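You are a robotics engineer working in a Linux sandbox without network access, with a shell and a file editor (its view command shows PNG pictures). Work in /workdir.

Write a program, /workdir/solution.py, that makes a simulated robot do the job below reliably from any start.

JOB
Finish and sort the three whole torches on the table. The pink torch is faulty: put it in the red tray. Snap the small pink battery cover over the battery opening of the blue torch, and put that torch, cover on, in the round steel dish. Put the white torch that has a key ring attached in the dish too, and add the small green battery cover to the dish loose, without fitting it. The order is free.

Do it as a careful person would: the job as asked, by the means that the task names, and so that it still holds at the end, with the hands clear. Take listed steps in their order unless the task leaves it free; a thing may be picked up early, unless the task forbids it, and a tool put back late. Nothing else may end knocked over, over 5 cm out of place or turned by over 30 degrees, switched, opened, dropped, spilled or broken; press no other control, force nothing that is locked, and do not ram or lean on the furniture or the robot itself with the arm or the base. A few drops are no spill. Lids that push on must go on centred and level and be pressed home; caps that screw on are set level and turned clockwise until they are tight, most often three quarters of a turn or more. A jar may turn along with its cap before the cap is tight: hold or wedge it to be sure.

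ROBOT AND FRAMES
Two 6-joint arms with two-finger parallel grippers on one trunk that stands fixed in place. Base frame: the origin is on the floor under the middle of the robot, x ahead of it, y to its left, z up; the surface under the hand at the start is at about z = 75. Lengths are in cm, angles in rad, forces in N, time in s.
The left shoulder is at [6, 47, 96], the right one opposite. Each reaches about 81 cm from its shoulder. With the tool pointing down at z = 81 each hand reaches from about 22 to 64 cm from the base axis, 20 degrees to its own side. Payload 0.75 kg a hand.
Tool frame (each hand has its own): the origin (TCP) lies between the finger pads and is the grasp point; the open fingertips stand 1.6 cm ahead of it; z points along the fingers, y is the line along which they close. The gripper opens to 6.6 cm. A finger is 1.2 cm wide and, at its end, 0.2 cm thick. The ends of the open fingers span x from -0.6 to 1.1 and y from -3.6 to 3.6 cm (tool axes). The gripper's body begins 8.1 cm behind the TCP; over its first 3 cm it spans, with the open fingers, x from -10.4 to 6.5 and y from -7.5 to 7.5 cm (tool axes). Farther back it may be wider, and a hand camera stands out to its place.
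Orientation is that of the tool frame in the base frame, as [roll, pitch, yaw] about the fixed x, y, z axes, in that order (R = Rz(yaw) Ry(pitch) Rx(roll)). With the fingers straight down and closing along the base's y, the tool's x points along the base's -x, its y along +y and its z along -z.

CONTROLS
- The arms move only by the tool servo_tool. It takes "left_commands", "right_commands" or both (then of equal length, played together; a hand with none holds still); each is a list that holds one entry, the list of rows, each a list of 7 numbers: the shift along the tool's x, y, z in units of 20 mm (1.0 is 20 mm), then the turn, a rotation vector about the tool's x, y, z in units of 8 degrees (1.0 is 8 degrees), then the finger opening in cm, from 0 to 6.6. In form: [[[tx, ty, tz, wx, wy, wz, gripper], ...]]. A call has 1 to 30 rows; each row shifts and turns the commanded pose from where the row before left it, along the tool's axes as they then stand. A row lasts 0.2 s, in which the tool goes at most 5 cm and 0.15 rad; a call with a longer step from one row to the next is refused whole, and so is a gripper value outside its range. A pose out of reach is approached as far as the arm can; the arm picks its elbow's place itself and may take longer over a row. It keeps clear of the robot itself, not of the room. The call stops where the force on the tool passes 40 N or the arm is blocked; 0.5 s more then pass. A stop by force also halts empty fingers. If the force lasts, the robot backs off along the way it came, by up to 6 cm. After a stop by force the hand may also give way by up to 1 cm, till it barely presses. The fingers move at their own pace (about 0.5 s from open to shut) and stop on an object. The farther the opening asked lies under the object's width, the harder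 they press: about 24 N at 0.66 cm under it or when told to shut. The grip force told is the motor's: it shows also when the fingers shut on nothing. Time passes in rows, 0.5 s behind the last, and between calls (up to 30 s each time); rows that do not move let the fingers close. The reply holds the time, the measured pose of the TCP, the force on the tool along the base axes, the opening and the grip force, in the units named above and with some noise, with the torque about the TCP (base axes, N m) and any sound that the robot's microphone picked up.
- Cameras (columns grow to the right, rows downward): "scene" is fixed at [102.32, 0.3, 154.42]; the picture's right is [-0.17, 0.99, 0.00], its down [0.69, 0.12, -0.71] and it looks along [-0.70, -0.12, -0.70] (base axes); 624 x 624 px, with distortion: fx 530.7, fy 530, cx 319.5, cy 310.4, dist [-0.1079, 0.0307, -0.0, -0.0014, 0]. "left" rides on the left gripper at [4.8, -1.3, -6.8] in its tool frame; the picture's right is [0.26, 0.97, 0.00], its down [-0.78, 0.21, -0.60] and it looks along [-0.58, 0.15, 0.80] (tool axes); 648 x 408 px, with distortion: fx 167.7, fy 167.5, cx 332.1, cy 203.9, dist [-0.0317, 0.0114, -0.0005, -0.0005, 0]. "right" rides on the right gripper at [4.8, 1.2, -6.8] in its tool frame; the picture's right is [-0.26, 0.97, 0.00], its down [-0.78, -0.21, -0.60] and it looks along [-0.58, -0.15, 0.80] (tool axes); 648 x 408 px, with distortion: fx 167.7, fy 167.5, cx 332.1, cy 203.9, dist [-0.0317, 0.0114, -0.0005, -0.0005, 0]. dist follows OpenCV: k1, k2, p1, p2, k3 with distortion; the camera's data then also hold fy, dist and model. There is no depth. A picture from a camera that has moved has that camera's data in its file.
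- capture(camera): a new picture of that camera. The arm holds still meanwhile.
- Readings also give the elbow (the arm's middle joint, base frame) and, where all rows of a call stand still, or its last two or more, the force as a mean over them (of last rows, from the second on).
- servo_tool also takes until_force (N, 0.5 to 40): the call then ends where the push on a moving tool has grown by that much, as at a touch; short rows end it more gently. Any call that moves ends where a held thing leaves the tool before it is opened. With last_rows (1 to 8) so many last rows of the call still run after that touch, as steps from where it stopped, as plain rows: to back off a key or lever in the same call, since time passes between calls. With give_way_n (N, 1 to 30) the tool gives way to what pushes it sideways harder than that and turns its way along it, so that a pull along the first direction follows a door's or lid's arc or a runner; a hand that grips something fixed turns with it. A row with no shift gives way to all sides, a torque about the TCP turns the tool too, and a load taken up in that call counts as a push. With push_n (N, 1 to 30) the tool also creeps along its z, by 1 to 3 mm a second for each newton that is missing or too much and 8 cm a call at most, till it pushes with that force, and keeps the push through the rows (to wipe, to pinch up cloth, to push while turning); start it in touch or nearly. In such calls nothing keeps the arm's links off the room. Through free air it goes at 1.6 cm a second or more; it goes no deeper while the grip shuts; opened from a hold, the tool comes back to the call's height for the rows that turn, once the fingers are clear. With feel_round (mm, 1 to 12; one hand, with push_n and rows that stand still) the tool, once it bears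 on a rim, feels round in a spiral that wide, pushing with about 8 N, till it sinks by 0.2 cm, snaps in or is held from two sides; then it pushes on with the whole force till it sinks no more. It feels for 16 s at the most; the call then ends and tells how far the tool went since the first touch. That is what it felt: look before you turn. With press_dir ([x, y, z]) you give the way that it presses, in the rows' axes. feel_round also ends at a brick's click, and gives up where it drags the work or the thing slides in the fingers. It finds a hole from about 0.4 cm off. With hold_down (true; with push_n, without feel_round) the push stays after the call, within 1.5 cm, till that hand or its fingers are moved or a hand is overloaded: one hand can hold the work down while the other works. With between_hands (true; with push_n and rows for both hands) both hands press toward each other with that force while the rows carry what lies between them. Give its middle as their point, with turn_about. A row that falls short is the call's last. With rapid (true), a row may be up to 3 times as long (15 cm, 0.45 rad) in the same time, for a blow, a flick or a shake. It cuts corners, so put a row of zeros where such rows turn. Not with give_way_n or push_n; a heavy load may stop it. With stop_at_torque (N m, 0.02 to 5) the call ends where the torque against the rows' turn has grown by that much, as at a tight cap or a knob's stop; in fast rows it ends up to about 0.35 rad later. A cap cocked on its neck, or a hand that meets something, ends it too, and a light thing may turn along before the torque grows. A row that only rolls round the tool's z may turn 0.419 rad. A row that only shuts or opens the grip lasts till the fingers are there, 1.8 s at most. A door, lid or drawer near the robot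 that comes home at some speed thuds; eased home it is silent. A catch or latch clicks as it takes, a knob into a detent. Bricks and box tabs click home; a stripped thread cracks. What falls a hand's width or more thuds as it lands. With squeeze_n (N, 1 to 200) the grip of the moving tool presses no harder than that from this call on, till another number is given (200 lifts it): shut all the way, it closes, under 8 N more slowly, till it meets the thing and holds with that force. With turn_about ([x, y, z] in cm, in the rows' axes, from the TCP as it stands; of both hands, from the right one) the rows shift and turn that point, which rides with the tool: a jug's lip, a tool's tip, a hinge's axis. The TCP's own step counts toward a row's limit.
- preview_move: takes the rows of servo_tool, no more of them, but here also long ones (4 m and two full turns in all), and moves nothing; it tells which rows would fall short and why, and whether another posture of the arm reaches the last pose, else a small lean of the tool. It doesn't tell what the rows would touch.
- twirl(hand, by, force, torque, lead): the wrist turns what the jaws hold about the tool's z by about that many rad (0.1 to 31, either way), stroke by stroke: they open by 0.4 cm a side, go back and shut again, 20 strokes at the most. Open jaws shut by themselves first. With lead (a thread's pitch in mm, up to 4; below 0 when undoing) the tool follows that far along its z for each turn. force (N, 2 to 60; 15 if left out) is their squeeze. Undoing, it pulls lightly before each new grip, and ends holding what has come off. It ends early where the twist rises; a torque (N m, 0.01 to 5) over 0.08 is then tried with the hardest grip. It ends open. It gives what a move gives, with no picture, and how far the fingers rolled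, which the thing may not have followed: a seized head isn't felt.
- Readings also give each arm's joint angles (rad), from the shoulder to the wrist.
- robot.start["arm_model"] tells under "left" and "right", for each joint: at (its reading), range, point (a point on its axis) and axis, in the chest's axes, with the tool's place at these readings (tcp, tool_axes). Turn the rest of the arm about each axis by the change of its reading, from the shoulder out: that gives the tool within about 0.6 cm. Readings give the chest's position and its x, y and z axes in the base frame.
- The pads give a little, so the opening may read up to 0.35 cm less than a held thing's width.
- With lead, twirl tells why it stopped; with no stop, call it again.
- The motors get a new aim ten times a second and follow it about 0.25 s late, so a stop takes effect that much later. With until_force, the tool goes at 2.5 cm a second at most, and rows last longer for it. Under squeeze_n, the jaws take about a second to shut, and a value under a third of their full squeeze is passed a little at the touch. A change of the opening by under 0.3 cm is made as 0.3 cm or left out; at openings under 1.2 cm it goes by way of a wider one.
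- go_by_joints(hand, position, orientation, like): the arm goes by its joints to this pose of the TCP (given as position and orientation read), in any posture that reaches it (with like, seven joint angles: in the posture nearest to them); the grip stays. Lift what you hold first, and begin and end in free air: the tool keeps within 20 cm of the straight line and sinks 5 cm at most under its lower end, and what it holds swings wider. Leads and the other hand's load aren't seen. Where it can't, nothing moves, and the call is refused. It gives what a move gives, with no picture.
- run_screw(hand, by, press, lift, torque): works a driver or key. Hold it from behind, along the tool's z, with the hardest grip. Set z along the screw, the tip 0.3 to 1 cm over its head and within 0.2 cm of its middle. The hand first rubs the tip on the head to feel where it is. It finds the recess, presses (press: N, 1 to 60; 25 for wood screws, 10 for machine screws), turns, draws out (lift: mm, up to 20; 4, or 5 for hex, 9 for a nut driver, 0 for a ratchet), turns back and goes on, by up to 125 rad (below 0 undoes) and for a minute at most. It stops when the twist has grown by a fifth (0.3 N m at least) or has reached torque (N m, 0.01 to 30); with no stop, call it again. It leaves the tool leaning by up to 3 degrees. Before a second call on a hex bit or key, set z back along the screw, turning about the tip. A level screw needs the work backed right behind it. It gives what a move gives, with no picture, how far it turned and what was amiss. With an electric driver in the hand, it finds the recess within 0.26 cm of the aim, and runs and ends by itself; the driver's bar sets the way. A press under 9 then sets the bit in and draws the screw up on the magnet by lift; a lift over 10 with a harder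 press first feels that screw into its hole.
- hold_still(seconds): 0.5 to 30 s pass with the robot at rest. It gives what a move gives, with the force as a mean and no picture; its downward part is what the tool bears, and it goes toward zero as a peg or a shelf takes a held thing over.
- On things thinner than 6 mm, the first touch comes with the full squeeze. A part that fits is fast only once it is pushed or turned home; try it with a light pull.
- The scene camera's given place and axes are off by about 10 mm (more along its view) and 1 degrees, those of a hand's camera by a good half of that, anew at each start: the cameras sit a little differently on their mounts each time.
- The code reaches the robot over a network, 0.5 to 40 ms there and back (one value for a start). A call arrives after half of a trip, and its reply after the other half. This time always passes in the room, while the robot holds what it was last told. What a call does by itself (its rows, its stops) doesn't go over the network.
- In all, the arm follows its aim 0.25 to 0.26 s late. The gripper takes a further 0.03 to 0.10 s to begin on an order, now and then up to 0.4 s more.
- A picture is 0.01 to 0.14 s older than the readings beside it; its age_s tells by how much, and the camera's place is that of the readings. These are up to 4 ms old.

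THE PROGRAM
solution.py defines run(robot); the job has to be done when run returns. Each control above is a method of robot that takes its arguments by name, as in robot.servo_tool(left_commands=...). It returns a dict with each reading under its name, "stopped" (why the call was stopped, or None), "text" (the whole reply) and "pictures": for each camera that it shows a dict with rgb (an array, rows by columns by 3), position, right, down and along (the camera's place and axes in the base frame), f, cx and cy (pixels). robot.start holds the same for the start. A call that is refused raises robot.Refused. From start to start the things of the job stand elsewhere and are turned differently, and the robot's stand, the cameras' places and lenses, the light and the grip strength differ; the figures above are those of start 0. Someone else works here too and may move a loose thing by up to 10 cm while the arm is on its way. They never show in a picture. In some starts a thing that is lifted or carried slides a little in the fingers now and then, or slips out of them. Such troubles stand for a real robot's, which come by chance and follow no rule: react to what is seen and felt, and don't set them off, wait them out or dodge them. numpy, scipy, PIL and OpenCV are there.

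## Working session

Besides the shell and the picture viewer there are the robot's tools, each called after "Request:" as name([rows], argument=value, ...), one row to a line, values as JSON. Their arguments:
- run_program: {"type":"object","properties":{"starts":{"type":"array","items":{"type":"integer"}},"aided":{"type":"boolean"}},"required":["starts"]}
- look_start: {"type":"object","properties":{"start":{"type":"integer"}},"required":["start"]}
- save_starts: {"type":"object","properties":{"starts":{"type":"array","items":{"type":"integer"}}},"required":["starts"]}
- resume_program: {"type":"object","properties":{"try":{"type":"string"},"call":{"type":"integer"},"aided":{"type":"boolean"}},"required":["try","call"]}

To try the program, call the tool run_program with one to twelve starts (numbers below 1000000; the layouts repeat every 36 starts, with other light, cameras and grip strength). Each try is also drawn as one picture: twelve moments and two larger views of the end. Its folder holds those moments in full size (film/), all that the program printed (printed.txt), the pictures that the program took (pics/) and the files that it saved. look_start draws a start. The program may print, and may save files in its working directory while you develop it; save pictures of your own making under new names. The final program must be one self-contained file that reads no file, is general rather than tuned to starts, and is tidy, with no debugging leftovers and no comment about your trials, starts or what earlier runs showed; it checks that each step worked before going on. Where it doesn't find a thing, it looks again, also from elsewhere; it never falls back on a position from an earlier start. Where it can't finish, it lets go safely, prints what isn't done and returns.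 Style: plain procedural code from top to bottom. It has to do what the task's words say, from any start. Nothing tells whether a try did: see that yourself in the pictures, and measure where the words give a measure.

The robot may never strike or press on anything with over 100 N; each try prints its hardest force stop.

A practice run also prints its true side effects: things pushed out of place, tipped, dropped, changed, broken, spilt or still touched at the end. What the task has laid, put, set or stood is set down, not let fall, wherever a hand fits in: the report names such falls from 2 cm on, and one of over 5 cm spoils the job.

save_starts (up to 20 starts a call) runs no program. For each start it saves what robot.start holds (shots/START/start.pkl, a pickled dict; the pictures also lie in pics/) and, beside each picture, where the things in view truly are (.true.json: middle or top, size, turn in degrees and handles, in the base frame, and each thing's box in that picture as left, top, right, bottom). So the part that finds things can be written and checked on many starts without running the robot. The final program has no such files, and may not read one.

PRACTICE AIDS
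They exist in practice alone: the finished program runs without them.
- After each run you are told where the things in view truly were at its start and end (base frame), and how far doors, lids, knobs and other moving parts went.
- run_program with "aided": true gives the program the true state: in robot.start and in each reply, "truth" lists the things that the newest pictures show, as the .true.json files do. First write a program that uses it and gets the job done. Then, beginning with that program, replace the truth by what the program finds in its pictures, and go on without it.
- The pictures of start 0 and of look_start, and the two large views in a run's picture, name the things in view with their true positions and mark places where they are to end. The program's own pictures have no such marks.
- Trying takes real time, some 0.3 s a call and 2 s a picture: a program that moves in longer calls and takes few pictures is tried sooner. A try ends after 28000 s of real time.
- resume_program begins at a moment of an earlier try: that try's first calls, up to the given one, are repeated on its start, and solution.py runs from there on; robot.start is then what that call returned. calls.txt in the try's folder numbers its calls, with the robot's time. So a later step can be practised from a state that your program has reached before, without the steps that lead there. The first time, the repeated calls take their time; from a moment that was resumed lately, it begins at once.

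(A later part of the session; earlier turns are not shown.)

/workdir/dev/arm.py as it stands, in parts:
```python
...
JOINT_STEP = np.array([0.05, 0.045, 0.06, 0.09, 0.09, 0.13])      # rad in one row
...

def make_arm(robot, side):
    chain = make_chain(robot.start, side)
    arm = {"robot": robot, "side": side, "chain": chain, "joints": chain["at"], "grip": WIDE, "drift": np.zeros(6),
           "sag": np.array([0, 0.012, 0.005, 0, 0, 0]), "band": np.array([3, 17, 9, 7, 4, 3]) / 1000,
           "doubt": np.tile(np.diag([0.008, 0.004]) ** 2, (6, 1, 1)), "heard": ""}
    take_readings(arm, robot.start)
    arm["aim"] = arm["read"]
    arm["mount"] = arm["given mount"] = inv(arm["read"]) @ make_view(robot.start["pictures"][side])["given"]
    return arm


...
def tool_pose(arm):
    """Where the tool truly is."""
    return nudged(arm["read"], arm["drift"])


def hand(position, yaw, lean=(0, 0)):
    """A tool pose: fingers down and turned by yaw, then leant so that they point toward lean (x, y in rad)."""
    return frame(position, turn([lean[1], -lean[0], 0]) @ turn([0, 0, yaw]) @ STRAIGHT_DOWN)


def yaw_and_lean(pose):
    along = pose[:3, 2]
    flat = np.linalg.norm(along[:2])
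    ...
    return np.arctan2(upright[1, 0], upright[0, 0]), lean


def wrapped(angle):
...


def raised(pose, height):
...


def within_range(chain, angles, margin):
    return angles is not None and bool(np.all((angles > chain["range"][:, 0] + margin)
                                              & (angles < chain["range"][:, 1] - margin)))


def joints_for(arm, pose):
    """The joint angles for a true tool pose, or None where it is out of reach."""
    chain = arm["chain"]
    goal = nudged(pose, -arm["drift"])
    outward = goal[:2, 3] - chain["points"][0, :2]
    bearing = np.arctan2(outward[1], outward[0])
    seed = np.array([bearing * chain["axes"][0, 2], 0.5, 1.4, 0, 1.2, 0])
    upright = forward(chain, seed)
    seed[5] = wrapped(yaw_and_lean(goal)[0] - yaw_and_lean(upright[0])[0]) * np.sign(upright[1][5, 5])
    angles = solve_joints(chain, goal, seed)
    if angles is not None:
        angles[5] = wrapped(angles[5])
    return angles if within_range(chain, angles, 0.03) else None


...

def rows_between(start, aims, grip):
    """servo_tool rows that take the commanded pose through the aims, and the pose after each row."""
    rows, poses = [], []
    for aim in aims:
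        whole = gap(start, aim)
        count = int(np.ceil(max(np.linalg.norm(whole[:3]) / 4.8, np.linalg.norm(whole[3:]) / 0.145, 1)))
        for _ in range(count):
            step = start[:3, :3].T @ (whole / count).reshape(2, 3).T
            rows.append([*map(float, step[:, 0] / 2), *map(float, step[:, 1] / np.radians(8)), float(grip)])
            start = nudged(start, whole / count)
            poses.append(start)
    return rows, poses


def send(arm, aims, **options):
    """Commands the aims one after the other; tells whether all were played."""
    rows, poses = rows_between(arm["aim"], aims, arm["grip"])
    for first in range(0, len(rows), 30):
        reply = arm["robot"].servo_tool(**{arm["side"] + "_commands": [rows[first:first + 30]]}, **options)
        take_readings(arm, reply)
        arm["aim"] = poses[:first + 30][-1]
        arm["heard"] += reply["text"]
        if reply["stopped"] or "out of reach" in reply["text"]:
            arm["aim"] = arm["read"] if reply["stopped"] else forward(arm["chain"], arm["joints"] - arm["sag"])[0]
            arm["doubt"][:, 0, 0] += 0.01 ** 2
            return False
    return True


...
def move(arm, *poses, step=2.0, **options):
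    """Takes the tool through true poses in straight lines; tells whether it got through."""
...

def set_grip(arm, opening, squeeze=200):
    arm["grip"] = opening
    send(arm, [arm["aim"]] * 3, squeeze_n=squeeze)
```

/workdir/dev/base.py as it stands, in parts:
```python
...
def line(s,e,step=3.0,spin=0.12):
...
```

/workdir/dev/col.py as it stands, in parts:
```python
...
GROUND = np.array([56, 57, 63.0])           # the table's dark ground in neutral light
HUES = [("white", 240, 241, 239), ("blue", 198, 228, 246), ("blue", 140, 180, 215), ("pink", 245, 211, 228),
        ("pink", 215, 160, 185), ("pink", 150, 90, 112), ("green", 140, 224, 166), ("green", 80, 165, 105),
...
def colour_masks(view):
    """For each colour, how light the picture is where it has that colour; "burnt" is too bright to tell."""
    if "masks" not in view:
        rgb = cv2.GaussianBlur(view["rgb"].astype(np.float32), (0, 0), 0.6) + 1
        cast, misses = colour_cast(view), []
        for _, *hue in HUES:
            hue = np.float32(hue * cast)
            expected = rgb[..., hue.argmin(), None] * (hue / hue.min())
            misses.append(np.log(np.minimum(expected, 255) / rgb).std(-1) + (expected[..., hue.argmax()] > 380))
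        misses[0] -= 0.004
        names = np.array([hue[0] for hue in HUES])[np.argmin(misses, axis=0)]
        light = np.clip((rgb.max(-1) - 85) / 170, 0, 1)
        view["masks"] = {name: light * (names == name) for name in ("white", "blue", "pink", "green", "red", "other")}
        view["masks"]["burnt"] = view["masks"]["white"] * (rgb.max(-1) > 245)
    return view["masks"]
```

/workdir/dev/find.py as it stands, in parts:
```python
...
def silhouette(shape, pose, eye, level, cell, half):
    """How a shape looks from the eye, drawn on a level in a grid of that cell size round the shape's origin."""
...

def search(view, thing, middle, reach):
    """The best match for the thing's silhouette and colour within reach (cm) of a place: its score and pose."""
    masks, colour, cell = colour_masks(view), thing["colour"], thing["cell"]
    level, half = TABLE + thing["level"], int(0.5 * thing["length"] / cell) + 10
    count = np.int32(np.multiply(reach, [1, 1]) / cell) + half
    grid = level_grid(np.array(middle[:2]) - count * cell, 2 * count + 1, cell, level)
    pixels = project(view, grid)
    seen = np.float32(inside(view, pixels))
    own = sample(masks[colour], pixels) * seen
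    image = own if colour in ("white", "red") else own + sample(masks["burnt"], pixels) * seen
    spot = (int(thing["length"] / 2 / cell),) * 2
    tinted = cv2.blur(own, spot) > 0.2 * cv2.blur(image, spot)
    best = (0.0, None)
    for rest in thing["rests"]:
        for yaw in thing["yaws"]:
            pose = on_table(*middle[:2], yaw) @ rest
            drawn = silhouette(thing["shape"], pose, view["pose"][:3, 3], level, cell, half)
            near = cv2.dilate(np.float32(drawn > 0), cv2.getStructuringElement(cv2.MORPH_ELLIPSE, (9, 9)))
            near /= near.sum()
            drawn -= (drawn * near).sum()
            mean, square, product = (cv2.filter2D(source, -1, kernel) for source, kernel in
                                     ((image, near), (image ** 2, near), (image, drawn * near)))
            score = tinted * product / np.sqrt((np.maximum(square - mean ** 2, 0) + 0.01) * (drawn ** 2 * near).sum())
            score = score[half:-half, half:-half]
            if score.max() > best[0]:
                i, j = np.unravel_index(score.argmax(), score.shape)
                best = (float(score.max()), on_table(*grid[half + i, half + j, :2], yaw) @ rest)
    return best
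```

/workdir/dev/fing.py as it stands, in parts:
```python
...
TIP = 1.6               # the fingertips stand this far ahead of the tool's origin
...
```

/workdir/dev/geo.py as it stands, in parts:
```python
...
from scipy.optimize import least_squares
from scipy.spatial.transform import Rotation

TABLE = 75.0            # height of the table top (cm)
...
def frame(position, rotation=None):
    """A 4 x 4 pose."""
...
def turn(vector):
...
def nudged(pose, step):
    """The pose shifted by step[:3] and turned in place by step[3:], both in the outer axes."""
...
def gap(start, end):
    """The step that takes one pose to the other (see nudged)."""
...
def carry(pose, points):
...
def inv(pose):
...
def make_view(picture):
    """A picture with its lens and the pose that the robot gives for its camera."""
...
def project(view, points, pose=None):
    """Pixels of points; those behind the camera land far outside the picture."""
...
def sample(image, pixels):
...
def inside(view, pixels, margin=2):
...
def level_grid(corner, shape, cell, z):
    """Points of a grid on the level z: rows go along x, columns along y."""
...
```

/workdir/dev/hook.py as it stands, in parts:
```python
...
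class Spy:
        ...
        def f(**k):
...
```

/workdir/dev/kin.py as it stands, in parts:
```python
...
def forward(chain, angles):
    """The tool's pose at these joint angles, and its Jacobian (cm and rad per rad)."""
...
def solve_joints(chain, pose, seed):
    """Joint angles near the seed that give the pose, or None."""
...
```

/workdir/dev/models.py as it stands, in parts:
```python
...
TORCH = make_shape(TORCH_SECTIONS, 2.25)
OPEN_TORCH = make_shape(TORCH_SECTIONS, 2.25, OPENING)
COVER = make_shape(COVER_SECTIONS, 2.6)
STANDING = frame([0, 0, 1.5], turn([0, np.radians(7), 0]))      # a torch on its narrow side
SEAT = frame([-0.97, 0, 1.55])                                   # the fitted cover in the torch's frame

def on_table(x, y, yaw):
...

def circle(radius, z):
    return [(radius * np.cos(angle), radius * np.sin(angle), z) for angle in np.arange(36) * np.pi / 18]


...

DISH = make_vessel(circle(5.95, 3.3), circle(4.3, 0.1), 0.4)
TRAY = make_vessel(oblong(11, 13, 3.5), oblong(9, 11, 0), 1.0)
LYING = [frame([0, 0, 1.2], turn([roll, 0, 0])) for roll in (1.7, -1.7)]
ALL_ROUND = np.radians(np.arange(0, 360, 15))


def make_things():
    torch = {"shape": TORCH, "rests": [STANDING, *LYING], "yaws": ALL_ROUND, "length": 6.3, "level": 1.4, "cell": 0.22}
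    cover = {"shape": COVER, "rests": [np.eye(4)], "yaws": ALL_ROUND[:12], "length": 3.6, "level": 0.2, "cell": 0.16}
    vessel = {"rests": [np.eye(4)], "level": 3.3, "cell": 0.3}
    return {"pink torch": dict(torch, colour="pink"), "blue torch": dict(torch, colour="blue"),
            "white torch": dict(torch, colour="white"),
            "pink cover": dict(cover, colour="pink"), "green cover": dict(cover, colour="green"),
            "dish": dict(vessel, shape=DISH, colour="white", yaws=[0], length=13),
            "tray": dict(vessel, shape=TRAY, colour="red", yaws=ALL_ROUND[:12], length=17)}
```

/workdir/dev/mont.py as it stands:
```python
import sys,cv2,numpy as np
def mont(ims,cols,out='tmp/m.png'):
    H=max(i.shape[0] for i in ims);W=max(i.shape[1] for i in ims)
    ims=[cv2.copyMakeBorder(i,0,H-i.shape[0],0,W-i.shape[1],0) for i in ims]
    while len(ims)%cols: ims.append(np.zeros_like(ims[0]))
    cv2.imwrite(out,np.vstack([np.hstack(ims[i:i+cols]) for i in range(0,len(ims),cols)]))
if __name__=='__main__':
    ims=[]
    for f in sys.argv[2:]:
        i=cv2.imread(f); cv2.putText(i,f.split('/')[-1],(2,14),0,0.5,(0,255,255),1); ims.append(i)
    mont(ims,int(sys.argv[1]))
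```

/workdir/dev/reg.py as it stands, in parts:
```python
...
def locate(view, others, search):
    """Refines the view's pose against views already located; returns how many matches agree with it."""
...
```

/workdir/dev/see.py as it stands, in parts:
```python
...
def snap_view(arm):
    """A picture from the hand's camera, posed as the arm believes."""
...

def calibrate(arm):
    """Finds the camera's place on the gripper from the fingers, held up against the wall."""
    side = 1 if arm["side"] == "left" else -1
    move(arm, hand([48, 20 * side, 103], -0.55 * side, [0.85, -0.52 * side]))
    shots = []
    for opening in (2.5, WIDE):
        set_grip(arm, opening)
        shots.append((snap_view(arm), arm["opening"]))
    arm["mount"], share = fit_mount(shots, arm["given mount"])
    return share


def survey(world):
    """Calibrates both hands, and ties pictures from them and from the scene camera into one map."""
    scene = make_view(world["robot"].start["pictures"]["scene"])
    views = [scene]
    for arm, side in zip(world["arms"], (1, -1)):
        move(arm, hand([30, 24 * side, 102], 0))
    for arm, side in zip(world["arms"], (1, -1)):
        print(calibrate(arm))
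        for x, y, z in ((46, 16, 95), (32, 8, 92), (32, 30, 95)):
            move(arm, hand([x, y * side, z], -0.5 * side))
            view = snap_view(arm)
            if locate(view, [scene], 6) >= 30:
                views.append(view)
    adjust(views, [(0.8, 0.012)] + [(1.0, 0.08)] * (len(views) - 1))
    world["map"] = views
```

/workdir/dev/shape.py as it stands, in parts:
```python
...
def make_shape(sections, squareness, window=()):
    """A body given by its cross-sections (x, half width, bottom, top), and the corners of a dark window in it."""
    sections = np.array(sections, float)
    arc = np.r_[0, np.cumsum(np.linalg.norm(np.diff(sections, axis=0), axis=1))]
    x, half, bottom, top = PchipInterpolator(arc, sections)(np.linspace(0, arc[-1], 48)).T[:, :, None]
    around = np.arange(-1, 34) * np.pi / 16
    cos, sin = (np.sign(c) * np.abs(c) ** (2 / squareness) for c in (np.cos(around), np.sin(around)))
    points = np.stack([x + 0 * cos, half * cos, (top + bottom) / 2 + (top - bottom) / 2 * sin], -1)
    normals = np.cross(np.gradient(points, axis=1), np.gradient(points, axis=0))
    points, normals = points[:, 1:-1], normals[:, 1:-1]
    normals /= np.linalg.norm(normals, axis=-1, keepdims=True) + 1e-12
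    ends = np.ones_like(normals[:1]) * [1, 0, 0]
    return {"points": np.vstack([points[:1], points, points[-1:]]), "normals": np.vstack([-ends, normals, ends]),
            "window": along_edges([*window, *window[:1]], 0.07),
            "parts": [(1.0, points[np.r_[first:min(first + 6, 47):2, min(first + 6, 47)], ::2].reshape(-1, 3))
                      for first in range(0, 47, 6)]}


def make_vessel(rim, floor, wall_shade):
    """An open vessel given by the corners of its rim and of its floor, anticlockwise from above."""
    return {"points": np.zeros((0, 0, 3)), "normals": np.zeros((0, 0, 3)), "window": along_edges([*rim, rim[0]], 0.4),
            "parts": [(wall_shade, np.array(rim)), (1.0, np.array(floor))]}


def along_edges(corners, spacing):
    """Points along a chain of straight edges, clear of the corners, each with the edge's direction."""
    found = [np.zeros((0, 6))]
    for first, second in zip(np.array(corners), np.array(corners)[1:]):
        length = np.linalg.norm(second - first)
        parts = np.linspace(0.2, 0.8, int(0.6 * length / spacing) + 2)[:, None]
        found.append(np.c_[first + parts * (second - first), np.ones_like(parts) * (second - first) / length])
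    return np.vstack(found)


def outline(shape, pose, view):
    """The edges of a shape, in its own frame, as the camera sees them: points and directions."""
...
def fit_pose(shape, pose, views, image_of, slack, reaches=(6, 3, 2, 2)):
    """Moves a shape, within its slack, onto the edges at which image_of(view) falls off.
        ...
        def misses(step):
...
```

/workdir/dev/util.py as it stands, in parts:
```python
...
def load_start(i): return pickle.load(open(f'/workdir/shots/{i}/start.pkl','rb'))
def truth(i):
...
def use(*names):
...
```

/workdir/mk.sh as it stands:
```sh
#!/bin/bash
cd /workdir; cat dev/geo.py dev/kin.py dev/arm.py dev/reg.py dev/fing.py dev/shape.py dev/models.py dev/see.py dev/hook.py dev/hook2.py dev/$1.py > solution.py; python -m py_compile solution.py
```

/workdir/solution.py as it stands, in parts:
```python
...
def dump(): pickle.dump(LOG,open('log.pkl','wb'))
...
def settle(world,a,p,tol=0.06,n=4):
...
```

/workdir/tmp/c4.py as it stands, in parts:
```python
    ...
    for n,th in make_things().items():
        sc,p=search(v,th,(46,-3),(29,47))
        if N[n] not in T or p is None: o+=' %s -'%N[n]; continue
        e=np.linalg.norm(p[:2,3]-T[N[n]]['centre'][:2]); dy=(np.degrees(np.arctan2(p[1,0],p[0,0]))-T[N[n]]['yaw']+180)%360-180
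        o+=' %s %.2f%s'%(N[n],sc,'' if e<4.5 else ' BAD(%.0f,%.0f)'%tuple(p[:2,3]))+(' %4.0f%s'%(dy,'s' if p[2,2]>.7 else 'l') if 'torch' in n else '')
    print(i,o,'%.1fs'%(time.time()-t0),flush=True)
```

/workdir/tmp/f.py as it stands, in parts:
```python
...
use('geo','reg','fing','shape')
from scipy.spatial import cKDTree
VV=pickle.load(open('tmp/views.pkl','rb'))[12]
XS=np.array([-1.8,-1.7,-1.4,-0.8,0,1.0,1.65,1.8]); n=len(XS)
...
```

View /workdir/tmp/m.png

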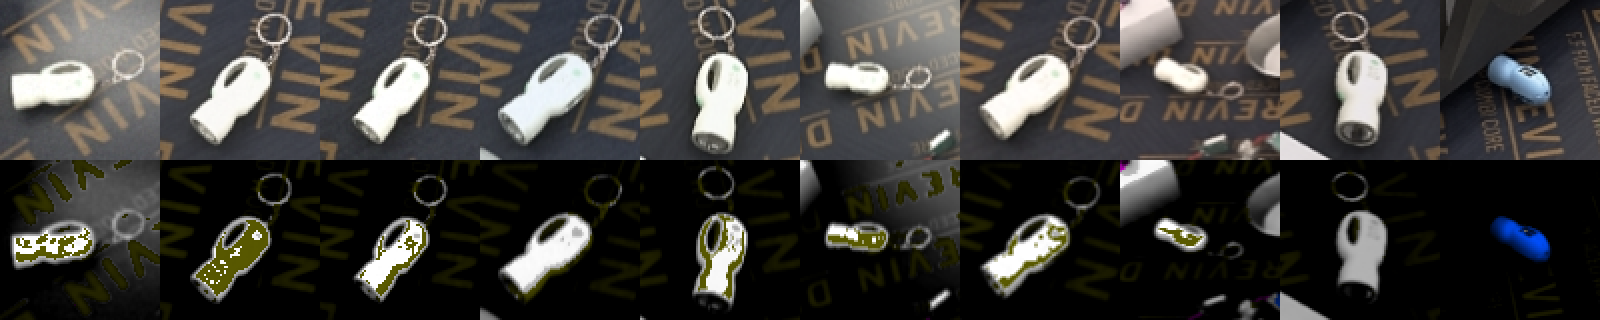

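```bash
cd /workdir; python - <<'E'
s=open('dev/col.py').read()
s=s.replace('''HUES = [("white", 240, 241, 239), ("blue"''','''HUES = [("white", 240, 241, 239), ("white", 244, 244, 233), ("blue"''').replace("misses[0] -= 0.004","misses[0] -= 0.004\n        misses[1] -= 0.006")
open('dev/col.py','w').write(s)
s=open('dev/find.py').read()
s=s[:s.index('def search')]+'''def match_silhouettes(view, thing, middle, reach):
    """How well the thing's colour and silhouette match within reach (cm) of a place.
    Returns a grid of places, and the scores by way of resting, yaw and place."""
    masks, colour, cell = colour_masks(view), thing["colour"], thing["cell"]
    level, half = TABLE + thing["level"], int(0.5 * thing["length"] / cell) + 10
    count = np.int32(np.multiply(reach, [1, 1]) / cell) + half
    grid = level_grid(np.array(middle[:2]) - count * cell, 2 * count + 1, cell, level)
    pixels = project(view, grid)
    seen = np.float32(inside(view, pixels))
    own = sample(masks[colour], pixels) * seen
    image = own if colour in ("white", "red") else own + sample(masks["burnt"], pixels) * seen
    spot = (int(thing["length"] / 2 / cell),) * 2
    tinted = cv2.blur(own, spot) > 0.12 * cv2.blur(image, spot)
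    disc = cv2.getStructuringElement(cv2.MORPH_ELLIPSE, (9, 9))
    scores = []
    for rest in thing["rests"]:
        for yaw in thing["yaws"]:
            drawn = silhouette(thing["shape"], on_table(*middle[:2], yaw) @ rest, view["pose"][:3, 3], level, cell, half)
            near = cv2.dilate(np.float32(drawn > 0), disc)
            near /= near.sum()
            drawn -= (drawn * near).sum()
            mean, square, product = (cv2.filter2D(source, -1, kernel) for source, kernel in
                                     ((image, near), (image ** 2, near), (image, drawn * near)))
            spread = np.sqrt((np.maximum(square - mean ** 2, 0) + 0.01) * (drawn ** 2 * near).sum())
            scores.append((tinted * product / spread)[half:-half, half:-half])
    grid = grid[half:-half, half:-half, :2]
    return grid, np.reshape(scores, (len(thing["rests"]), len(thing["yaws"]), *grid.shape[:2]))


def identify(view, thing, place):
    """The thing's pose near a place, either end first and resting in any of its ways, and its merit (0 to 1)."""
    grid, scores = match_silhouettes(view, thing, place, 1.5)
    yaws, found = thing["yaws"], []
    best_yaw = yaws[scores.max((0, 2, 3)).argmax()]
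    for rest, by_yaw in zip(thing["rests"], scores):
        for end in (0, np.pi):
            options = by_yaw * (np.cos(yaws - best_yaw - end) > 0.8)[:, None, None]
            k, i, j = np.unravel_index(options.argmax(), options.shape)
            if options[k, i, j] > max(scores.max() - 0.15, 0):
                pose, share = refit(view, thing, on_table(*grid[i, j], yaws[k]) @ rest)
                found.append(((options[k, i, j] + share) / 2, pose))
    return max(found, key=lambda pair: pair[0], default=(0, None))


def refit(view, thing, pose):
    """A thing's pose on the table brought onto its outline, and the share of the outline that was found."""
    size = view["lens"][0, 0] / np.linalg.norm(view["pose"][:3, 3] - pose[:3, 3])
    return fit_pose(thing["shape"], pose, [view], thing["image"], [1, 1, 0.03, 0.02, 0.02, 0.3],
                    (max(0.5 * size, 3), 3, 2, 2))


def search(view, thing, middle, reach):
    """The likeliest poses of the thing within reach of a place, with their merits, best first."""
    grid, scores = match_silhouettes(view, thing, middle, reach)
    best, found = scores.max((0, 1)), []
    least = max(best.max() - 0.15, 0.45)
    while best.max() > least and len(found) < 4:
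        place = grid[np.unravel_index(best.argmax(), best.shape)]
        best[np.linalg.norm(grid - place, axis=-1) < 0.7 * thing["length"]] = 0
        found.append(identify(view, thing, place))
    return sorted((pair for pair in found if pair[0] > 0.55), key=lambda pair: -pair[0])
'''
open('dev/find.py','w').write(s)
s=open('dev/models.py').read()
s=s.replace('''"level": 1.4, "cell": 0.22}''','''"level": 1.4, "cell": 0.22, "image": bright_blue}''').replace('''"yaws": ALL_ROUND[:12], "length": 3.6, "level": 0.2, "cell": 0.16}''','''"yaws": ALL_ROUND, "length": 3.6, "level": 0.2, "cell": 0.16, "image": bright_blue}''').replace('yaws=[0], length=13)','yaws=ALL_ROUND[:1], length=13, image=bright_blue)').replace('length=17)','length=17, image=redness)').replace('def circle','''def redness(view):
    return view["rgb"].astype(np.float32) @ np.float32([1, -1, 0])


def circle''')
open('dev/models.py','w').write(s)
s=open('tmp/c4.py').read()
s=s.replace("sc,p=search(v,th,(46,-3),(29,47))","f=search(v,th,(46,-3),(29,47)); sc,p=f[0] if f else (0,None)").replace("e<4.5","e<5.5").replace("if 'torch' in n else '')","if 'torch' in n else '')+('/%.2f'%f[1][0] if len(f)>1 else '')")
open('tmp/c4.py','w').write(s)
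E
(python tmp/c4.py 0 2 > tmp/a.txt & python tmp/c4.py 1 2 > tmp/b.txt; wait); cat tmp/a.txt tmp/b.txt
```

```text
0  pink 0.89    1s blue 0.85   -0s white 0.85    1l pc 0.94 gc 0.92 dish 0.89 tray 0.74 9.4s
2  pink 0.91   -0s blue 0.83    1s white 0.82    1l pc 0.94 gc 0.92 dish 0.95 tray 0.63 8.9s
4  pink 0.92   -1s blue 0.88    1s white 0.91    0l pc 0.93 gc 0.91 dish 0.87 tray 0.66 9.1s
6  pink 0.83    0s blue 0.81    1s white 0.81   -0l pc 0.94 gc 0.92 dish 0.78 tray 0.69 10.5s
8  pink 0.91    0s blue 0.88    0s white 0.83    1l pc 0.94 gc 0.93 dish 0.79 tray 0.78 9.2s
10  pink 0.84   -2s blue 0.79   -0s white 0.80   -1l pc 0.94 gc 0.93 dish 0.72 tray 0.71 10.7s
12  pink 0.90    1s blue 0.88    1s white 0.91    1l/0.71 pc 0.93 gc 0.89 dish 0.91 tray 0.67 10.4s
14  pink 0.90   -1s blue 0.78    0s/0.57 white 0.83    1l pc 0.93 gc 0.91 dish 0.84 tray 0.73 11.1s
16  pink 0.81   -1s blue 0.85   -1s white 0.87    0l pc 0.93 gc 0.90 dish 0.86 tray 0.71 9.1s
18  pink 0.91   -2s blue 0.77   -1s white 0.84    1l/0.60 pc 0.92 gc 0.91 dish 0.96 tray 0.73 11.0s
20  pink 0.79   -0s blue 0.85   13l white 0.83    1l pc 0.93 gc 0.91 dish 0.85 tray 0.73 10.8s
22  pink 0.78    1s blue 0.89    1s white 0.86    2l pc 0.91 gc 0.92 dish 0.88 tray 0.79 8.9s
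24  pink 0.87   -1s blue 0.86   -1s white 0.81   -0s pc 0.93 gc 0.91 dish 0.86 tray 0.73 8.6s
26  pink 0.81    0s/0.56 blue 0.80   -0s/0.56 white 0.88    1l pc 0.88 gc 0.91 dish 0.90 tray 0.57 10.4s
28  pink 0.85   -0s blue 0.85   -0s white 0.84    2l pc 0.94 gc 0.92 dish 0.86 tray 0.75 10.0s
30  pink 0.94    1s blue 0.90    1s white 0.91    3l pc 0.93 gc 0.91 dish 0.87 tray 0.65 9.3s
32  pink 0.91    1s blue 0.88   -0s white 0.83    1l pc 0.93 gc 0.91 dish 0.95 tray - 9.0s
34  pink 0.80    1s blue 0.77   -1s white 0.77   -0l pc 0.92 gc 0.88 dish 0.94 tray 0.76 10.2s
1000  pink 0.85   -1s blue 0.83   -3s white 0.83    2l pc 0.94 gc 0.90 dish 0.92 tray 0.74 10.4s
1002  pink 0.85    8l blue 0.81   14l white 0.78    2l pc 0.93 gc 0.91 dish 0.85 tray 0.70 11.6s
1004  pink 0.91    1s blue 0.93   -1s white 0.89    1l pc 0.94 gc 0.92 dish 0.96 tray 0.65 9.5s
1006  pink 0.84   -1s blue 0.81   -1s white 0.85    2l pc 0.94 gc 0.91 dish 0.95 tray 0.83 11.5s
1008  pink 0.88   -1s blue 0.86   -2s white 0.88   -1l pc 0.94 gc 0.91 dish 0.83 tray 0.61 9.0s
1010  pink 0.86    2s blue 0.82   -7l white 0.83    3l/0.59 pc 0.94 gc 0.86 dish 0.90 tray 0.73 10.1s
1012  pink 0.90   -2s blue 0.88   -0s white 0.81   -1l pc 0.95 gc 0.90 dish 0.78 tray 0.62 8.5s
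1014  pink 0.86   -0s blue 0.83   -0s white 0.86    1l pc 0.94 gc 0.92 dish 0.90 tray 0.67 8.8s
1016  pink 0.90    1s blue 0.85    1s white 0.90    2l pc 0.94 gc 0.90 dish 0.87 tray 0.58 9.5s
1018  pink 0.83   -1s blue 0.81    0s white 0.84    1l/0.60 pc 0.94 gc 0.92 dish 0.85 tray 0.66 9.6s
1  pink 0.86   -1s blue 0.85    0s white 0.78    2l/0.60 pc 0.95 gc 0.91 dish 0.74 tray 0.59 11.3s
3  pink 0.82    0s blue 0.90    1s white 0.85    3l pc 0.94 gc 0.91 dish 0.96 tray 0.64 9.4s
5  pink 0.91    1s blue 0.89    1s white 0.87    3l/0.57 pc 0.95 gc 0.91 dish 0.96 tray 0.79 9.7s
7  pink 0.83   -0s blue 0.84   -0s white 0.81    2l/0.59 pc 0.94 gc 0.93 dish 0.86 tray 0.74 11.3s
9  pink 0.84    1s blue 0.80   -5l white 0.79    1l pc 0.94 gc 0.84 dish 0.92 tray 0.76 10.9s
11  pink 0.88   -1s blue 0.79   -1s white 0.85    1l pc 0.93 gc 0.92 dish 0.76 tray 0.74 10.3s
13  pink 0.92   -2s blue 0.82   -1s white 0.86    1l pc 0.94 gc 0.90 dish 0.94 tray 0.79 11.2s
15  pink 0.90   -0s blue 0.88   -1s white 0.81    1l pc 0.93 gc 0.89 dish 0.74 tray 0.58 9.5s
17  pink 0.92    2s blue 0.91    1s white 0.86    2l pc 0.94 gc 0.91 dish 0.81 tray 0.64 9.1s
19  pink 0.82   -0s blue 0.84    0s white 0.85    1l pc 0.94 gc 0.91 dish 0.83 tray 0.69 9.2s
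21  pink 0.91   -2s blue 0.84   -0s white 0.88    0l pc 0.94 gc 0.92 dish 0.96 tray 0.63 9.7s
23  pink 0.90    5l blue 0.88   -0s white 0.83    1l/0.58 pc 0.92 gc 0.93 dish 0.80 tray 0.67 8.9s
25  pink 0.92   -1s blue 0.91   -1s white 0.85    2l pc 0.95 gc 0.89 dish 0.86 tray 0.57 8.9s
27  pink 0.89   -0s blue 0.82    0s white 0.81    1l pc 0.94 gc 0.92 dish 0.75 tray 0.73 8.9s
29  pink 0.83   -0s blue 0.80   -2s white 0.86    3l/0.56 pc 0.93 gc 0.92 dish 0.77 tray 0.61 8.6s
31  pink 0.81    6l blue 0.79   -0s white 0.87   -1l pc 0.92 gc 0.92 dish 0.92 tray 0.77 9.7s
33  pink 0.91   -1s blue 0.90    1s white 0.83    2l/0.60 pc 0.94 gc 0.92 dish 0.95 tray 0.75 9.9s
35  pink 0.92    0s blue 0.83   -1s white 0.87   -0l pc 0.94 gc 0.91 dish 0.92 tray 0.76 8.9s
1001  pink 0.79   -1s blue 0.73   -1s/0.57 white 0.80    2l/0.56 pc 0.94 gc 0.87 dish 0.81 tray 0.73 11.9s
1003  pink 0.93   -2s blue 0.81   -2s white 0.84    1s pc 0.94 gc 0.92 dish 0.89 tray 0.63 9.7s
1005  pink 0.85    0s blue 0.78    1s white 0.88    1l pc 0.81 gc 0.92 dish 0.86 tray 0.65 9.8s
1007  pink 0.86    1s blue 0.86    2s white 0.87    2l/0.61 pc 0.94 gc 0.91 dish 0.81 tray 0.62 10.5s
1009  pink 0.87   -2s blue 0.84   -1s white 0.91    6s pc 0.94 gc 0.91 dish 0.93 tray 0.62 8.8s
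1011  pink 0.82    8l blue 0.78    1s white 0.85    2l pc 0.94 gc 0.91 dish 0.75 tray 0.64 10.4s
1013  pink 0.94    1s blue 0.89   -0s white 0.81    2l pc 0.94 gc 0.92 dish 0.88 tray 0.73 9.1s
1015  pink 0.91   -2s blue 0.86   -1s white 0.83    1l pc 0.94 gc 0.93 dish 0.81 tray 0.66 8.3s
1017  pink 0.78   -0s blue 0.81  -14l white 0.86   -1l pc 0.93 gc 0.91 dish 0.81 tray 0.72 9.5s
1019  pink 0.91   -1s blue 0.90   -0s white 0.85    2l pc 0.95 gc 0.93 dish 0.79 tray 0.65 8.5s
```

```bash
cd /workdir; cat > tmp/c6.py <<'E'
import sys; sys.path.insert(0,'dev')
from util import *
use('geo','reg','fing','shape','models','col','find')
w=pickle.load(open('runs/018_start0/a.pkl','rb')); T=truth(0); ims=[]
for n,key,ks in(('tray','tray',(0,2,3)),('dish','dish',(0,4,5))):
    th=make_things()[n]
    for k in ks:
        v=w['map'][k]; f=search(v,th,T[key]['centre'],5); print(n,k,[(round(s,2),p[:3,3]) for s,p in f])
        p=f[0][1] if f else on_table(*T[key]['centre'][:2],np.radians(T[key]['yaw']))
        for z in (78.4,):
            g=carry(p,level_grid((-10,-10),(400,400),0.05,z-75)); im=np.ascontiguousarray(sample(v['rgb'],project(v,g))[...,::-1])
            for e in th['shape']['window']: cv2.circle(im,(int((e[1]+10)*20),int((e[0]+10)*20)),1,(0,255,0),-1)
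            ims.append(im)
mont(ims,3)
E
python tmp/c6.py
```

```text
tray 0 [(np.float64(0.73), array([25.676, 23.65 , 75.004]))]
tray 2 []
tray 3 [(np.float64(0.73), array([25.472, 23.604, 75.016]))]
dish 0 [(np.float64(0.88), array([ 41.971, -13.208,  75.006]))]
dish 4 [(np.float64(0.72), array([ 41.959, -13.105,  75.023]))]
dish 5 [(np.float64(0.79), array([ 41.995, -13.109,  75.027]))]
```

View /workdir/tmp/m.png

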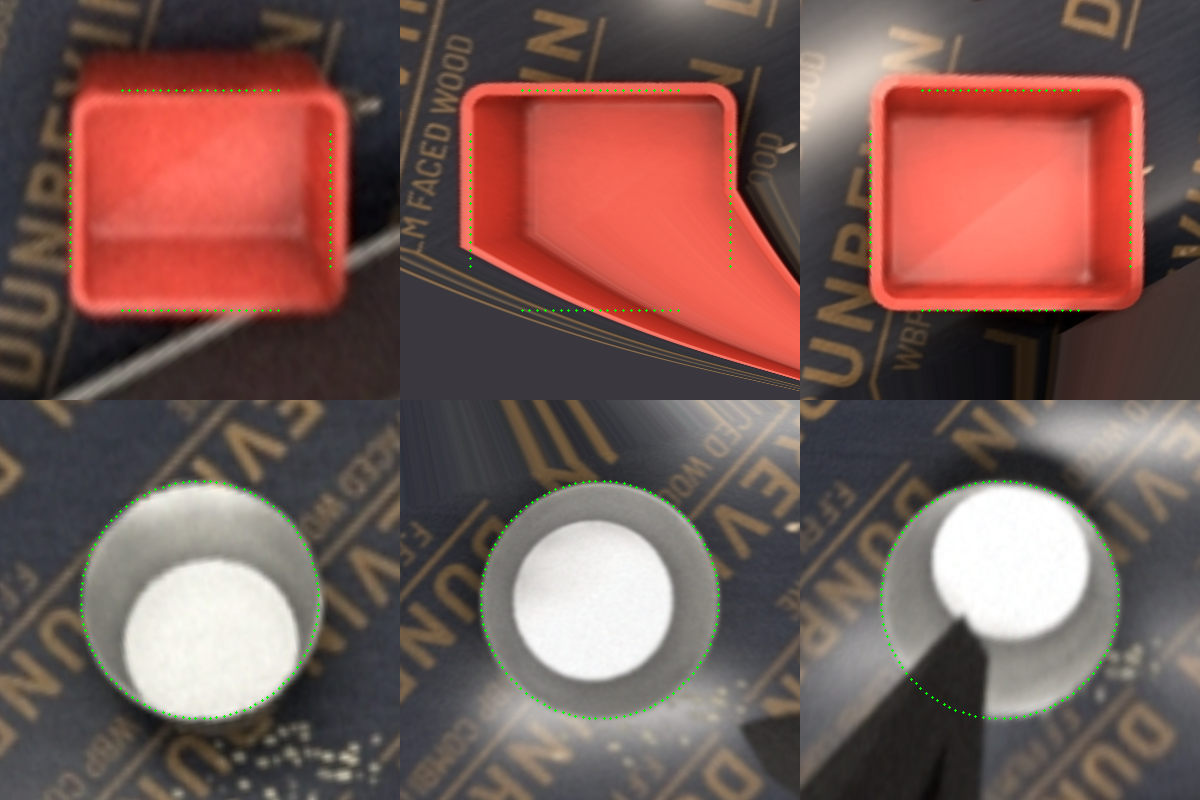

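```bash
cd /workdir; sed -i 's/circle(4.3, 0.1)/circle(4.55, 0.1)/; s/oblong(11, 13, 3.5), oblong(9, 11, 0)/oblong(11.7, 13.7, 3.4), oblong(10, 12, 0)/' dev/models.py; cat > tmp/c7.py <<'E'
import sys; sys.path.insert(0,'dev')
from util import *
use('geo','kin','arm')
class R: start=load_start(0)
a=make_arm(R,'right'); print(a['chain']['range'].T); print(a['chain']['points'])
for d in (16,18,20,25,35,45,50,53,55,57,58,59,59.5):
    print(d,joints_for(a,hand([6+d,-47,77],0)))
t=time.time(); [joints_for(a,hand([46,-27,77],1)) for i in range(100)]; print(time.time()-t)
t=time.time(); [joints_for(a,hand([76,-7,77],1)) for i in range(100)]; print(time.time()-t)
ims=[]
for i in (0,1004,12):
    v=make_view(load_start(i)['pictures']['scene']); im=np.ascontiguousarray(v['rgb'][...,::-1]); im=cv2.convertScaleAbs(im,alpha=1.8)
    for x,z,c in((17,75,(0,255,0)),(17,80,(0,255,255)),(17,84,(0,0,255))):
        for p in project(v,np.array([[x,y,z] for y in range(-50,50,4)],float)): cv2.circle(im,tuple(map(int,p)),1,c,-1)
    ims.append(im[100:400])
mont(ims,2)
E
python tmp/c7.py
```

```text
[[-3.054 -1.815  0.035 -3.054 -1.833 -3.054]
 [ 3.054  1.222  3.107  3.054  2.199  3.054]]
[[  6.   -47.    91.2 ]
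 [  6.   -47.    96.01]
 [  9.88 -46.99 126.35]
 [ 29.8  -46.95 124.55]
 [ 39.76 -46.93 123.66]
 [ 39.68 -46.94 113.18]]
16 [-0.     0.046  2.802 -0.     0.294 -0.001]
18 [-0.     0.083  2.734 -0.     0.326 -0.001]
20 [-0.     0.12   2.664 -0.     0.358 -0.001]
25 [-0.     0.212  2.486 -0.     0.444 -0.001]
35 [-0.     0.406  2.105 -0.     0.631 -0.001]
45 [-0.     0.629  1.663 -0.     0.851 -0.001]
50 [-0.     0.762  1.396 -0.     0.985 -0.001]
53 [-0.     0.856  1.207 -0.     1.079 -0.001]
55 [-0.     0.929  1.061 -0.     1.152 -0.001]
57 [-0.     1.016  0.886 -0.     1.24  -0.001]
58 [-0.     1.068  0.781 -0.     1.293 -0.001]
59 [-0.     1.132  0.653 -0.     1.357 -0.001]
59.5 [-0.     1.172  0.573 -0.     1.397 -0.001]
0.09207558631896973
0.7408792972564697
```

View /workdir/tmp/m.png

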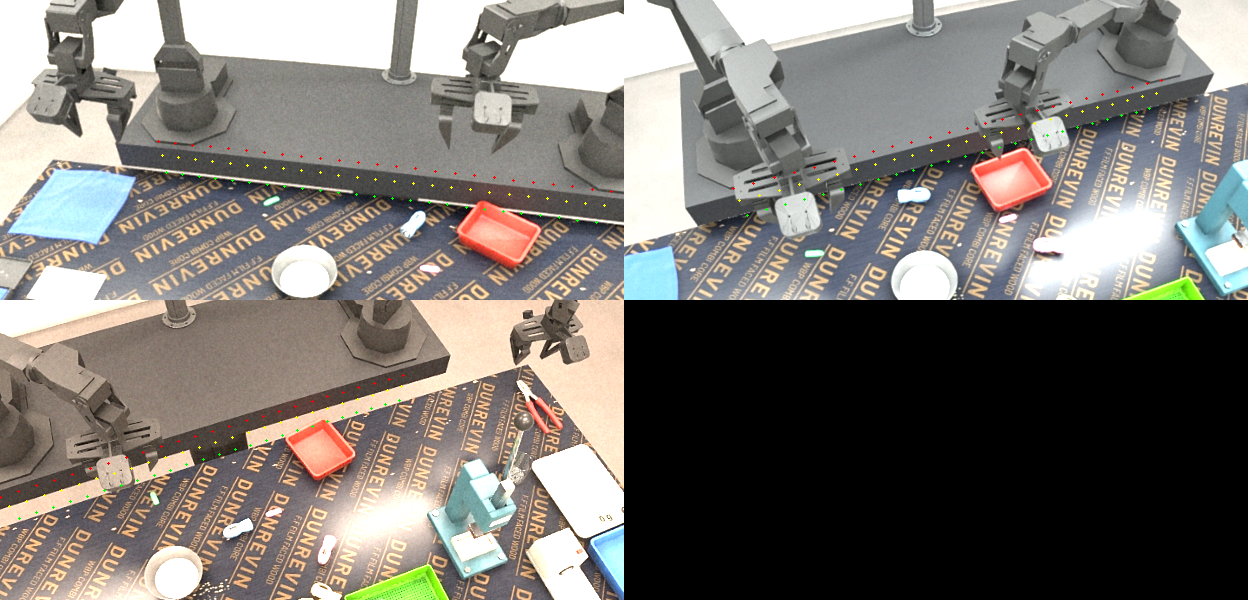

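```bash
cd /workdir; python - <<'E'
s=open('dev/geo.py').read()
s=s.replace("from scipy.spatial.transform import Rotation","from scipy.spatial import cKDTree\nfrom scipy.spatial.transform import Rotation")
open('dev/geo.py','w').write(s)

s=open('dev/shape.py').read()
s=s.replace('''            "window": along_edges([*window, *window[:1]], 0.07),
''','''            "window": along_edges([*window, *window[:1]], 0.07), "skin": points[np.r_[0:47:3, 47], ::2].reshape(-1, 3),
''')
a=s.index('def make_vessel'); b=s.index('def along_edges')
s=s[:a]+'''def make_vessel(rim, floor, wall_shade):
    """An open vessel given by the corners of its rim and of its floor, anticlockwise from above."""
    rings = np.linspace(floor, rim, 8)
    count = int(np.linalg.norm(rings[-1, 1] - rings[-1, 0]) / 0.4) + 1
    return {"points": np.zeros((0, 0, 3)), "normals": np.zeros((0, 0, 3)), "window": along_edges([*rim, rim[0]], 0.4),
            "skin": np.linspace(rings, np.roll(rings, 1, axis=1), count, endpoint=False).reshape(-1, 3),
            "parts": [(wall_shade, rings[-1]), (1.0, rings[0])]}


'''+s[b:]
open('dev/shape.py','w').write(s)

s=open('dev/arm.py').read()
s=s.replace('def make_arm(robot, side):','def make_arm(robot, side, sounds):').replace('"heard": ""}','"sounds": sounds, "load": None}')
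s=s.replace('''        arm["heard"] += reply["text"]
''','''        arm["sounds"] += [line for line in reply["text"].splitlines() if line.startswith("heard")]
''')
a=s.index('def joints_for'); b=s.index('def rows_between')
s=s[:a]+'''def stretch(arm, pose):
    """How far the wrist is from the shoulder at a tool pose, as a share of the straight arm."""
    shoulder, elbow, _, wrist = arm["chain"]["points"][1:5]
    back = carry(inv(arm["chain"]["tool"]), wrist)
    length = np.linalg.norm(elbow - shoulder) + np.linalg.norm(wrist - elbow)
    return np.linalg.norm(carry(pose, back) - shoulder) / length


def joints_for(arm, pose):
    """The joint angles for a tool pose, or None where it is out of reach."""
    chain = arm["chain"]
    if stretch(arm, pose) > 0.985:
        return None
    outward = pose[:2, 3] - chain["points"][0, :2]
    seed = np.array([np.arctan2(outward[1], outward[0]) * chain["axes"][0, 2], 0.5, 1.4, 0, 1.2, 0])
    upright = forward(chain, seed)
    seed[5] = wrapped(yaw_and_lean(pose)[0] - yaw_and_lean(upright[0])[0]) * np.sign(upright[1][5, 5])
    angles = solve_joints(chain, pose, seed)
    if angles is not None:
        angles[5] = wrapped(angles[5])
    return angles if within_range(chain, angles, 0.12) and angles[4] > 0.2 else None


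def joint_path(arm, start, angles, end, step):
    """Joint angles along the straight way between two read poses, with the wrist turning whichever
    way its range allows; None where there is no such way."""
    (yaw, lean), (end_yaw, end_lean) = yaw_and_lean(start), yaw_and_lean(end)
    short = wrapped(end_yaw - yaw)
    for swing in (short, short - np.copysign(2 * np.pi, short)):
        count = int(np.ceil(max(np.linalg.norm(end[:3, 3] - start[:3, 3]) / step, abs(swing) / 0.12,
                                np.linalg.norm(end_lean - lean) / 0.07, 1)))
        path = [angles]
        for part in np.arange(1, count + 1) / count:
            pose = hand(start[:3, 3] + part * (end[:3, 3] - start[:3, 3]), yaw + part * swing,
                        lean + part * (end_lean - lean))
            solved = solve_joints(arm["chain"], pose, path[-1])
            if not (within_range(arm["chain"], solved, 0.01) or part < 0.2 and solved is not None):
                break
            pieces = int(np.ceil(max(np.max(np.abs(solved - path[-1]) / JOINT_STEP), 1)))
            path += list(np.linspace(path[-1], solved, pieces + 1)[1:])
        else:
            return path[1:]
    return None


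'''+s[b:]
s=s.replace('''def within_range''','''def backed(pose, distance):
    return pose @ frame([0, 0, -distance])


def within_range''')
s=s.replace('''def set_grip(''','''def settle(arm, pose, tolerance=0.08, moves=3):
    """Moves to a pose again and again until the readings agree with it; tells whether the moves got through."""
    for _ in range(moves):
        if not move(arm, pose):
            return False
        if np.linalg.norm(gap(tool_pose(arm), pose)[:3]) < tolerance:
            break
    return True


def creep(arm, pose):
    """Edges down to a nearby pose in small corrections, which friction upsets least."""
    for _ in range(12):
        miss = gap(tool_pose(arm), pose)
        if np.linalg.norm(miss[:2]) < 0.05 and miss[2] > -0.12:
            return
        step = np.r_[0.5 * miss[:2], np.clip(0.6 * miss[2], -0.2, 0.15), 0.15 * miss[3:]]
        if not send(arm, [nudged(arm["aim"], step)]):
            return


def set_grip(''')
open('dev/arm.py','w').write(s)

s=open('dev/models.py').read()
s=s[:s.index('def make_things')]+'''def make_things():
    """What is known of each thing beforehand; its pose is None until it has been seen."""
    torch = {"shape": TORCH, "rests": [STANDING, *LYING], "yaws": ALL_ROUND, "length": 6.3, "level": 1.4, "cell": 0.22,
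             "image": bright_blue, "waist": [-1.1, 0, 0.1], "flat": False}
    cover = {"shape": COVER, "rests": [np.eye(4)], "yaws": ALL_ROUND, "length": 3.6, "level": 0.2, "cell": 0.16,
             "image": bright_blue, "waist": [-0.2, 0, 0.15], "flat": True}
    vessel = {"rests": [np.eye(4)], "level": 3.3, "cell": 0.3}
    things = {"dish": dict(vessel, shape=DISH, colour="white", yaws=ALL_ROUND[:1], length=13, image=bright_blue),
              "tray": dict(vessel, shape=TRAY, colour="red", yaws=ALL_ROUND[:12], length=17, image=redness),
              "pink torch": dict(torch, colour="pink"), "blue torch": dict(torch, colour="blue"),
              "white torch": dict(torch, colour="white"),
              "pink cover": dict(cover, colour="pink"), "green cover": dict(cover, colour="green")}
    return {name: dict(thing, name=name, pose=None, misses=[]) for name, thing in things.items()}
'''
s=s.replace('SEAT = frame([-0.97, 0, 1.55])    ','SEAT = frame([-1.02, 0, 1.6])     ')
s=s.replace('''ALL_ROUND =''','''ON_LENS = frame([0, 0, 3.15], turn([0, np.pi / 2, 0]))
ALL_ROUND =''')
open('dev/models.py','w').write(s)

s=open('dev/see.py').read()
s=s.replace("print(calibrate(arm))","calibrate(arm)")
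s=s.replace('''            if locate(view, [scene], 6) >= 30:
                views.append(view)
''','''            if locate(view, [scene], 6) >= 30:
                views.append(view)
        park(arm)
''')
s=s.replace('''def calibrate(arm):''','''def scene_view(world):
    view = make_view(world["robot"].capture(camera="scene")["pictures"]["scene"])
    view["pose"] = world["map"][0]["pose"]
    return view


def park(arm):
    """Takes a hand up and aside, where it hides nothing from the scene camera."""
    place = hand([28, 36 if arm["side"] == "left" else -38, 100], 0)
    if np.linalg.norm(gap(tool_pose(arm), place)[:3]) > 4:
        now = tool_pose(arm)
        clear = raised(now, max(TABLE + 14 - now[2, 3], 0.1))
        if not move(arm, clear, place):
            move(arm, place)


def calibrate(arm):''')
open('dev/see.py','w').write(s)
E
cat > dev/plan.py <<'E'


# ---------------------------------------------------------------- planning grips and places
# A grip style is (end, pitch, roll): the end of the thing toward which the hand's camera lies, the lean
# of the fingers toward the thing's +x, and their lean across it (rad).

TORCH_STYLES = [(end, pitch, roll) for end in (1, -1) for pitch in np.radians([0, 15, -15, 30, -30])
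                for roll in np.radians([0, 8, -8, 15, -15, 21, -21, 26, -26, 30, -30, 34, -34])]
COVER_STYLES = [(end, pitch, 0) for end in (1, -1) for pitch in np.radians([0, 12, -12, 24, -24])]
FROM_TAIL = [(1, np.radians(40), 0)]             # leaves the battery opening free for the other hand
FROM_SQUARE_END = [(-1, np.radians(-24), 0)]     # faces that grip
HOVER = 9.0                                      # how far back the hand looks before it takes a thing
CARRY = 4.7                                      # height of a carried thing's lowest point
OUT_OF_REACH = 100.0                             # the cost of a pose that can't be had
MIDDLE = np.array([31.0, -2.0])                  # both arms reach here with ease


def hand_points(opening):
    """Points on the fingers and on the gripper's body, in the tool frame."""
    fingers = [(x, side * (opening / 2 + y), TIP - back) for back in np.arange(0, 9.7, 0.6) for side in (-1, 1)
               for x in np.linspace(-0.5 - min(0.35 * back, 2), 0.5 + 0.17 * back, 3)
               for y in (0, min(0.2 + 0.45 * back, 3))]
    rail = [(x, y, -8.1) for x in (-4, -2, 0, 2.5) for y in np.linspace(-7.5, 7.5, 11)]
    housing = [(x, y, -8.1) for x in np.linspace(-10.4, 6.5, 13) for y in np.linspace(-3, 3, 5)]
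    return np.array(fingers + rail + housing)


def heading(pose):
    return np.arctan2(pose[1, 0], pose[0, 0])


def is_on_lens(pose):
    return pose[2, 0] < -0.7


def is_standing(pose):
    return pose[2, 2] > 0.8


def rest_of(pose):
    """How a thing rests, apart from where it is and where it points."""
    return inv(on_table(*pose[:2, 3], heading(pose))) @ pose


def make_grip(thing, pose, style):
    """The tool's pose in the thing's frame for a grip style, with the thing's width and the opening to come with."""
    rest = STANDING if is_on_lens(pose) else rest_of(pose)
    end, pitch, roll = style
    tool = frame(carry(rest, thing["waist"]), turn([roll, 0, 0]) @ hand(np.zeros(3), np.pi * (end > 0), [pitch, 0])[:3, :3])
    skin = thing["shape"]["skin"]
    width = np.ptp(carry(inv(tool) @ rest, skin[np.abs(skin[:, 0] - thing["waist"][0]) < 0.8])[:, 1])
    opening = width + 1.4 - abs(roll)
    tool = backed(tool, 0.7)
    lowest = carry(tool, [(x, y * (opening / 2 + 0.2), TIP) for x in (-0.5, 0.5) for y in (-1, 1)])[:, 2].min()
    tool = backed(tool, max((0 if thing["flat"] else 0.25 - 0.4 * abs(roll)) - lowest, 0) / -tool[2, 2])
    return {"tool": inv(rest) @ tool, "width": width, "opening": opening, "style": style}


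def obstacles(world, *besides):
    """A search tree over the known things and the hands that hold one, besides those given."""
    clouds = [np.zeros((1, 3))]
    for thing in world["things"].values():
        if thing["pose"] is not None and not any(thing is other for other in besides):
            clouds.append(carry(thing["pose"], thing["shape"]["skin"]))
    for arm in world["arms"]:
        if arm["load"] and not any(arm is other for other in besides):
            clouds.append(carry(tool_pose(arm), hand_points(arm["opening"])))
    return cKDTree(np.vstack(clouds))


def crowding(tree, points, margin):
    return float((np.maximum(1 - tree.query(points, distance_upper_bound=margin)[0] / margin, 0) ** 2).sum())


def pose_cost(arm, pose, points, tree):
    """How awkward a tool pose is: far out, crowded, or with the gripper's body over the table's outskirts."""
    body = carry(pose, points)
    on_trunk = (body[:, 0] < 18) & (body[:, 2] < 84.5)
    if stretch(arm, pose) > 0.985 or on_trunk.any() or body[points[:, 2] < -2, 2].min() < TABLE + 0.8:
        return OUT_OF_REACH
    outlying = np.linalg.norm(carry(pose, [-10, 0, -8])[:2] - MIDDLE) - np.linalg.norm(pose[:2, 3] - MIDDLE)
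    return (max(stretch(arm, pose) - 0.89, 0) / 0.06) ** 2 + 0.02 * (outlying + 16) + crowding(tree, body, 1.0)


def cheapest(arm, options):
    """Of (cost, tool poses, anything) the cheapest whose poses the joints can take, or None."""
    for option in sorted((option for option in options if option[0] < OUT_OF_REACH), key=lambda option: option[0]):
        if all(joints_for(arm, pose) is not None for pose in option[1]):
            return option
    return None


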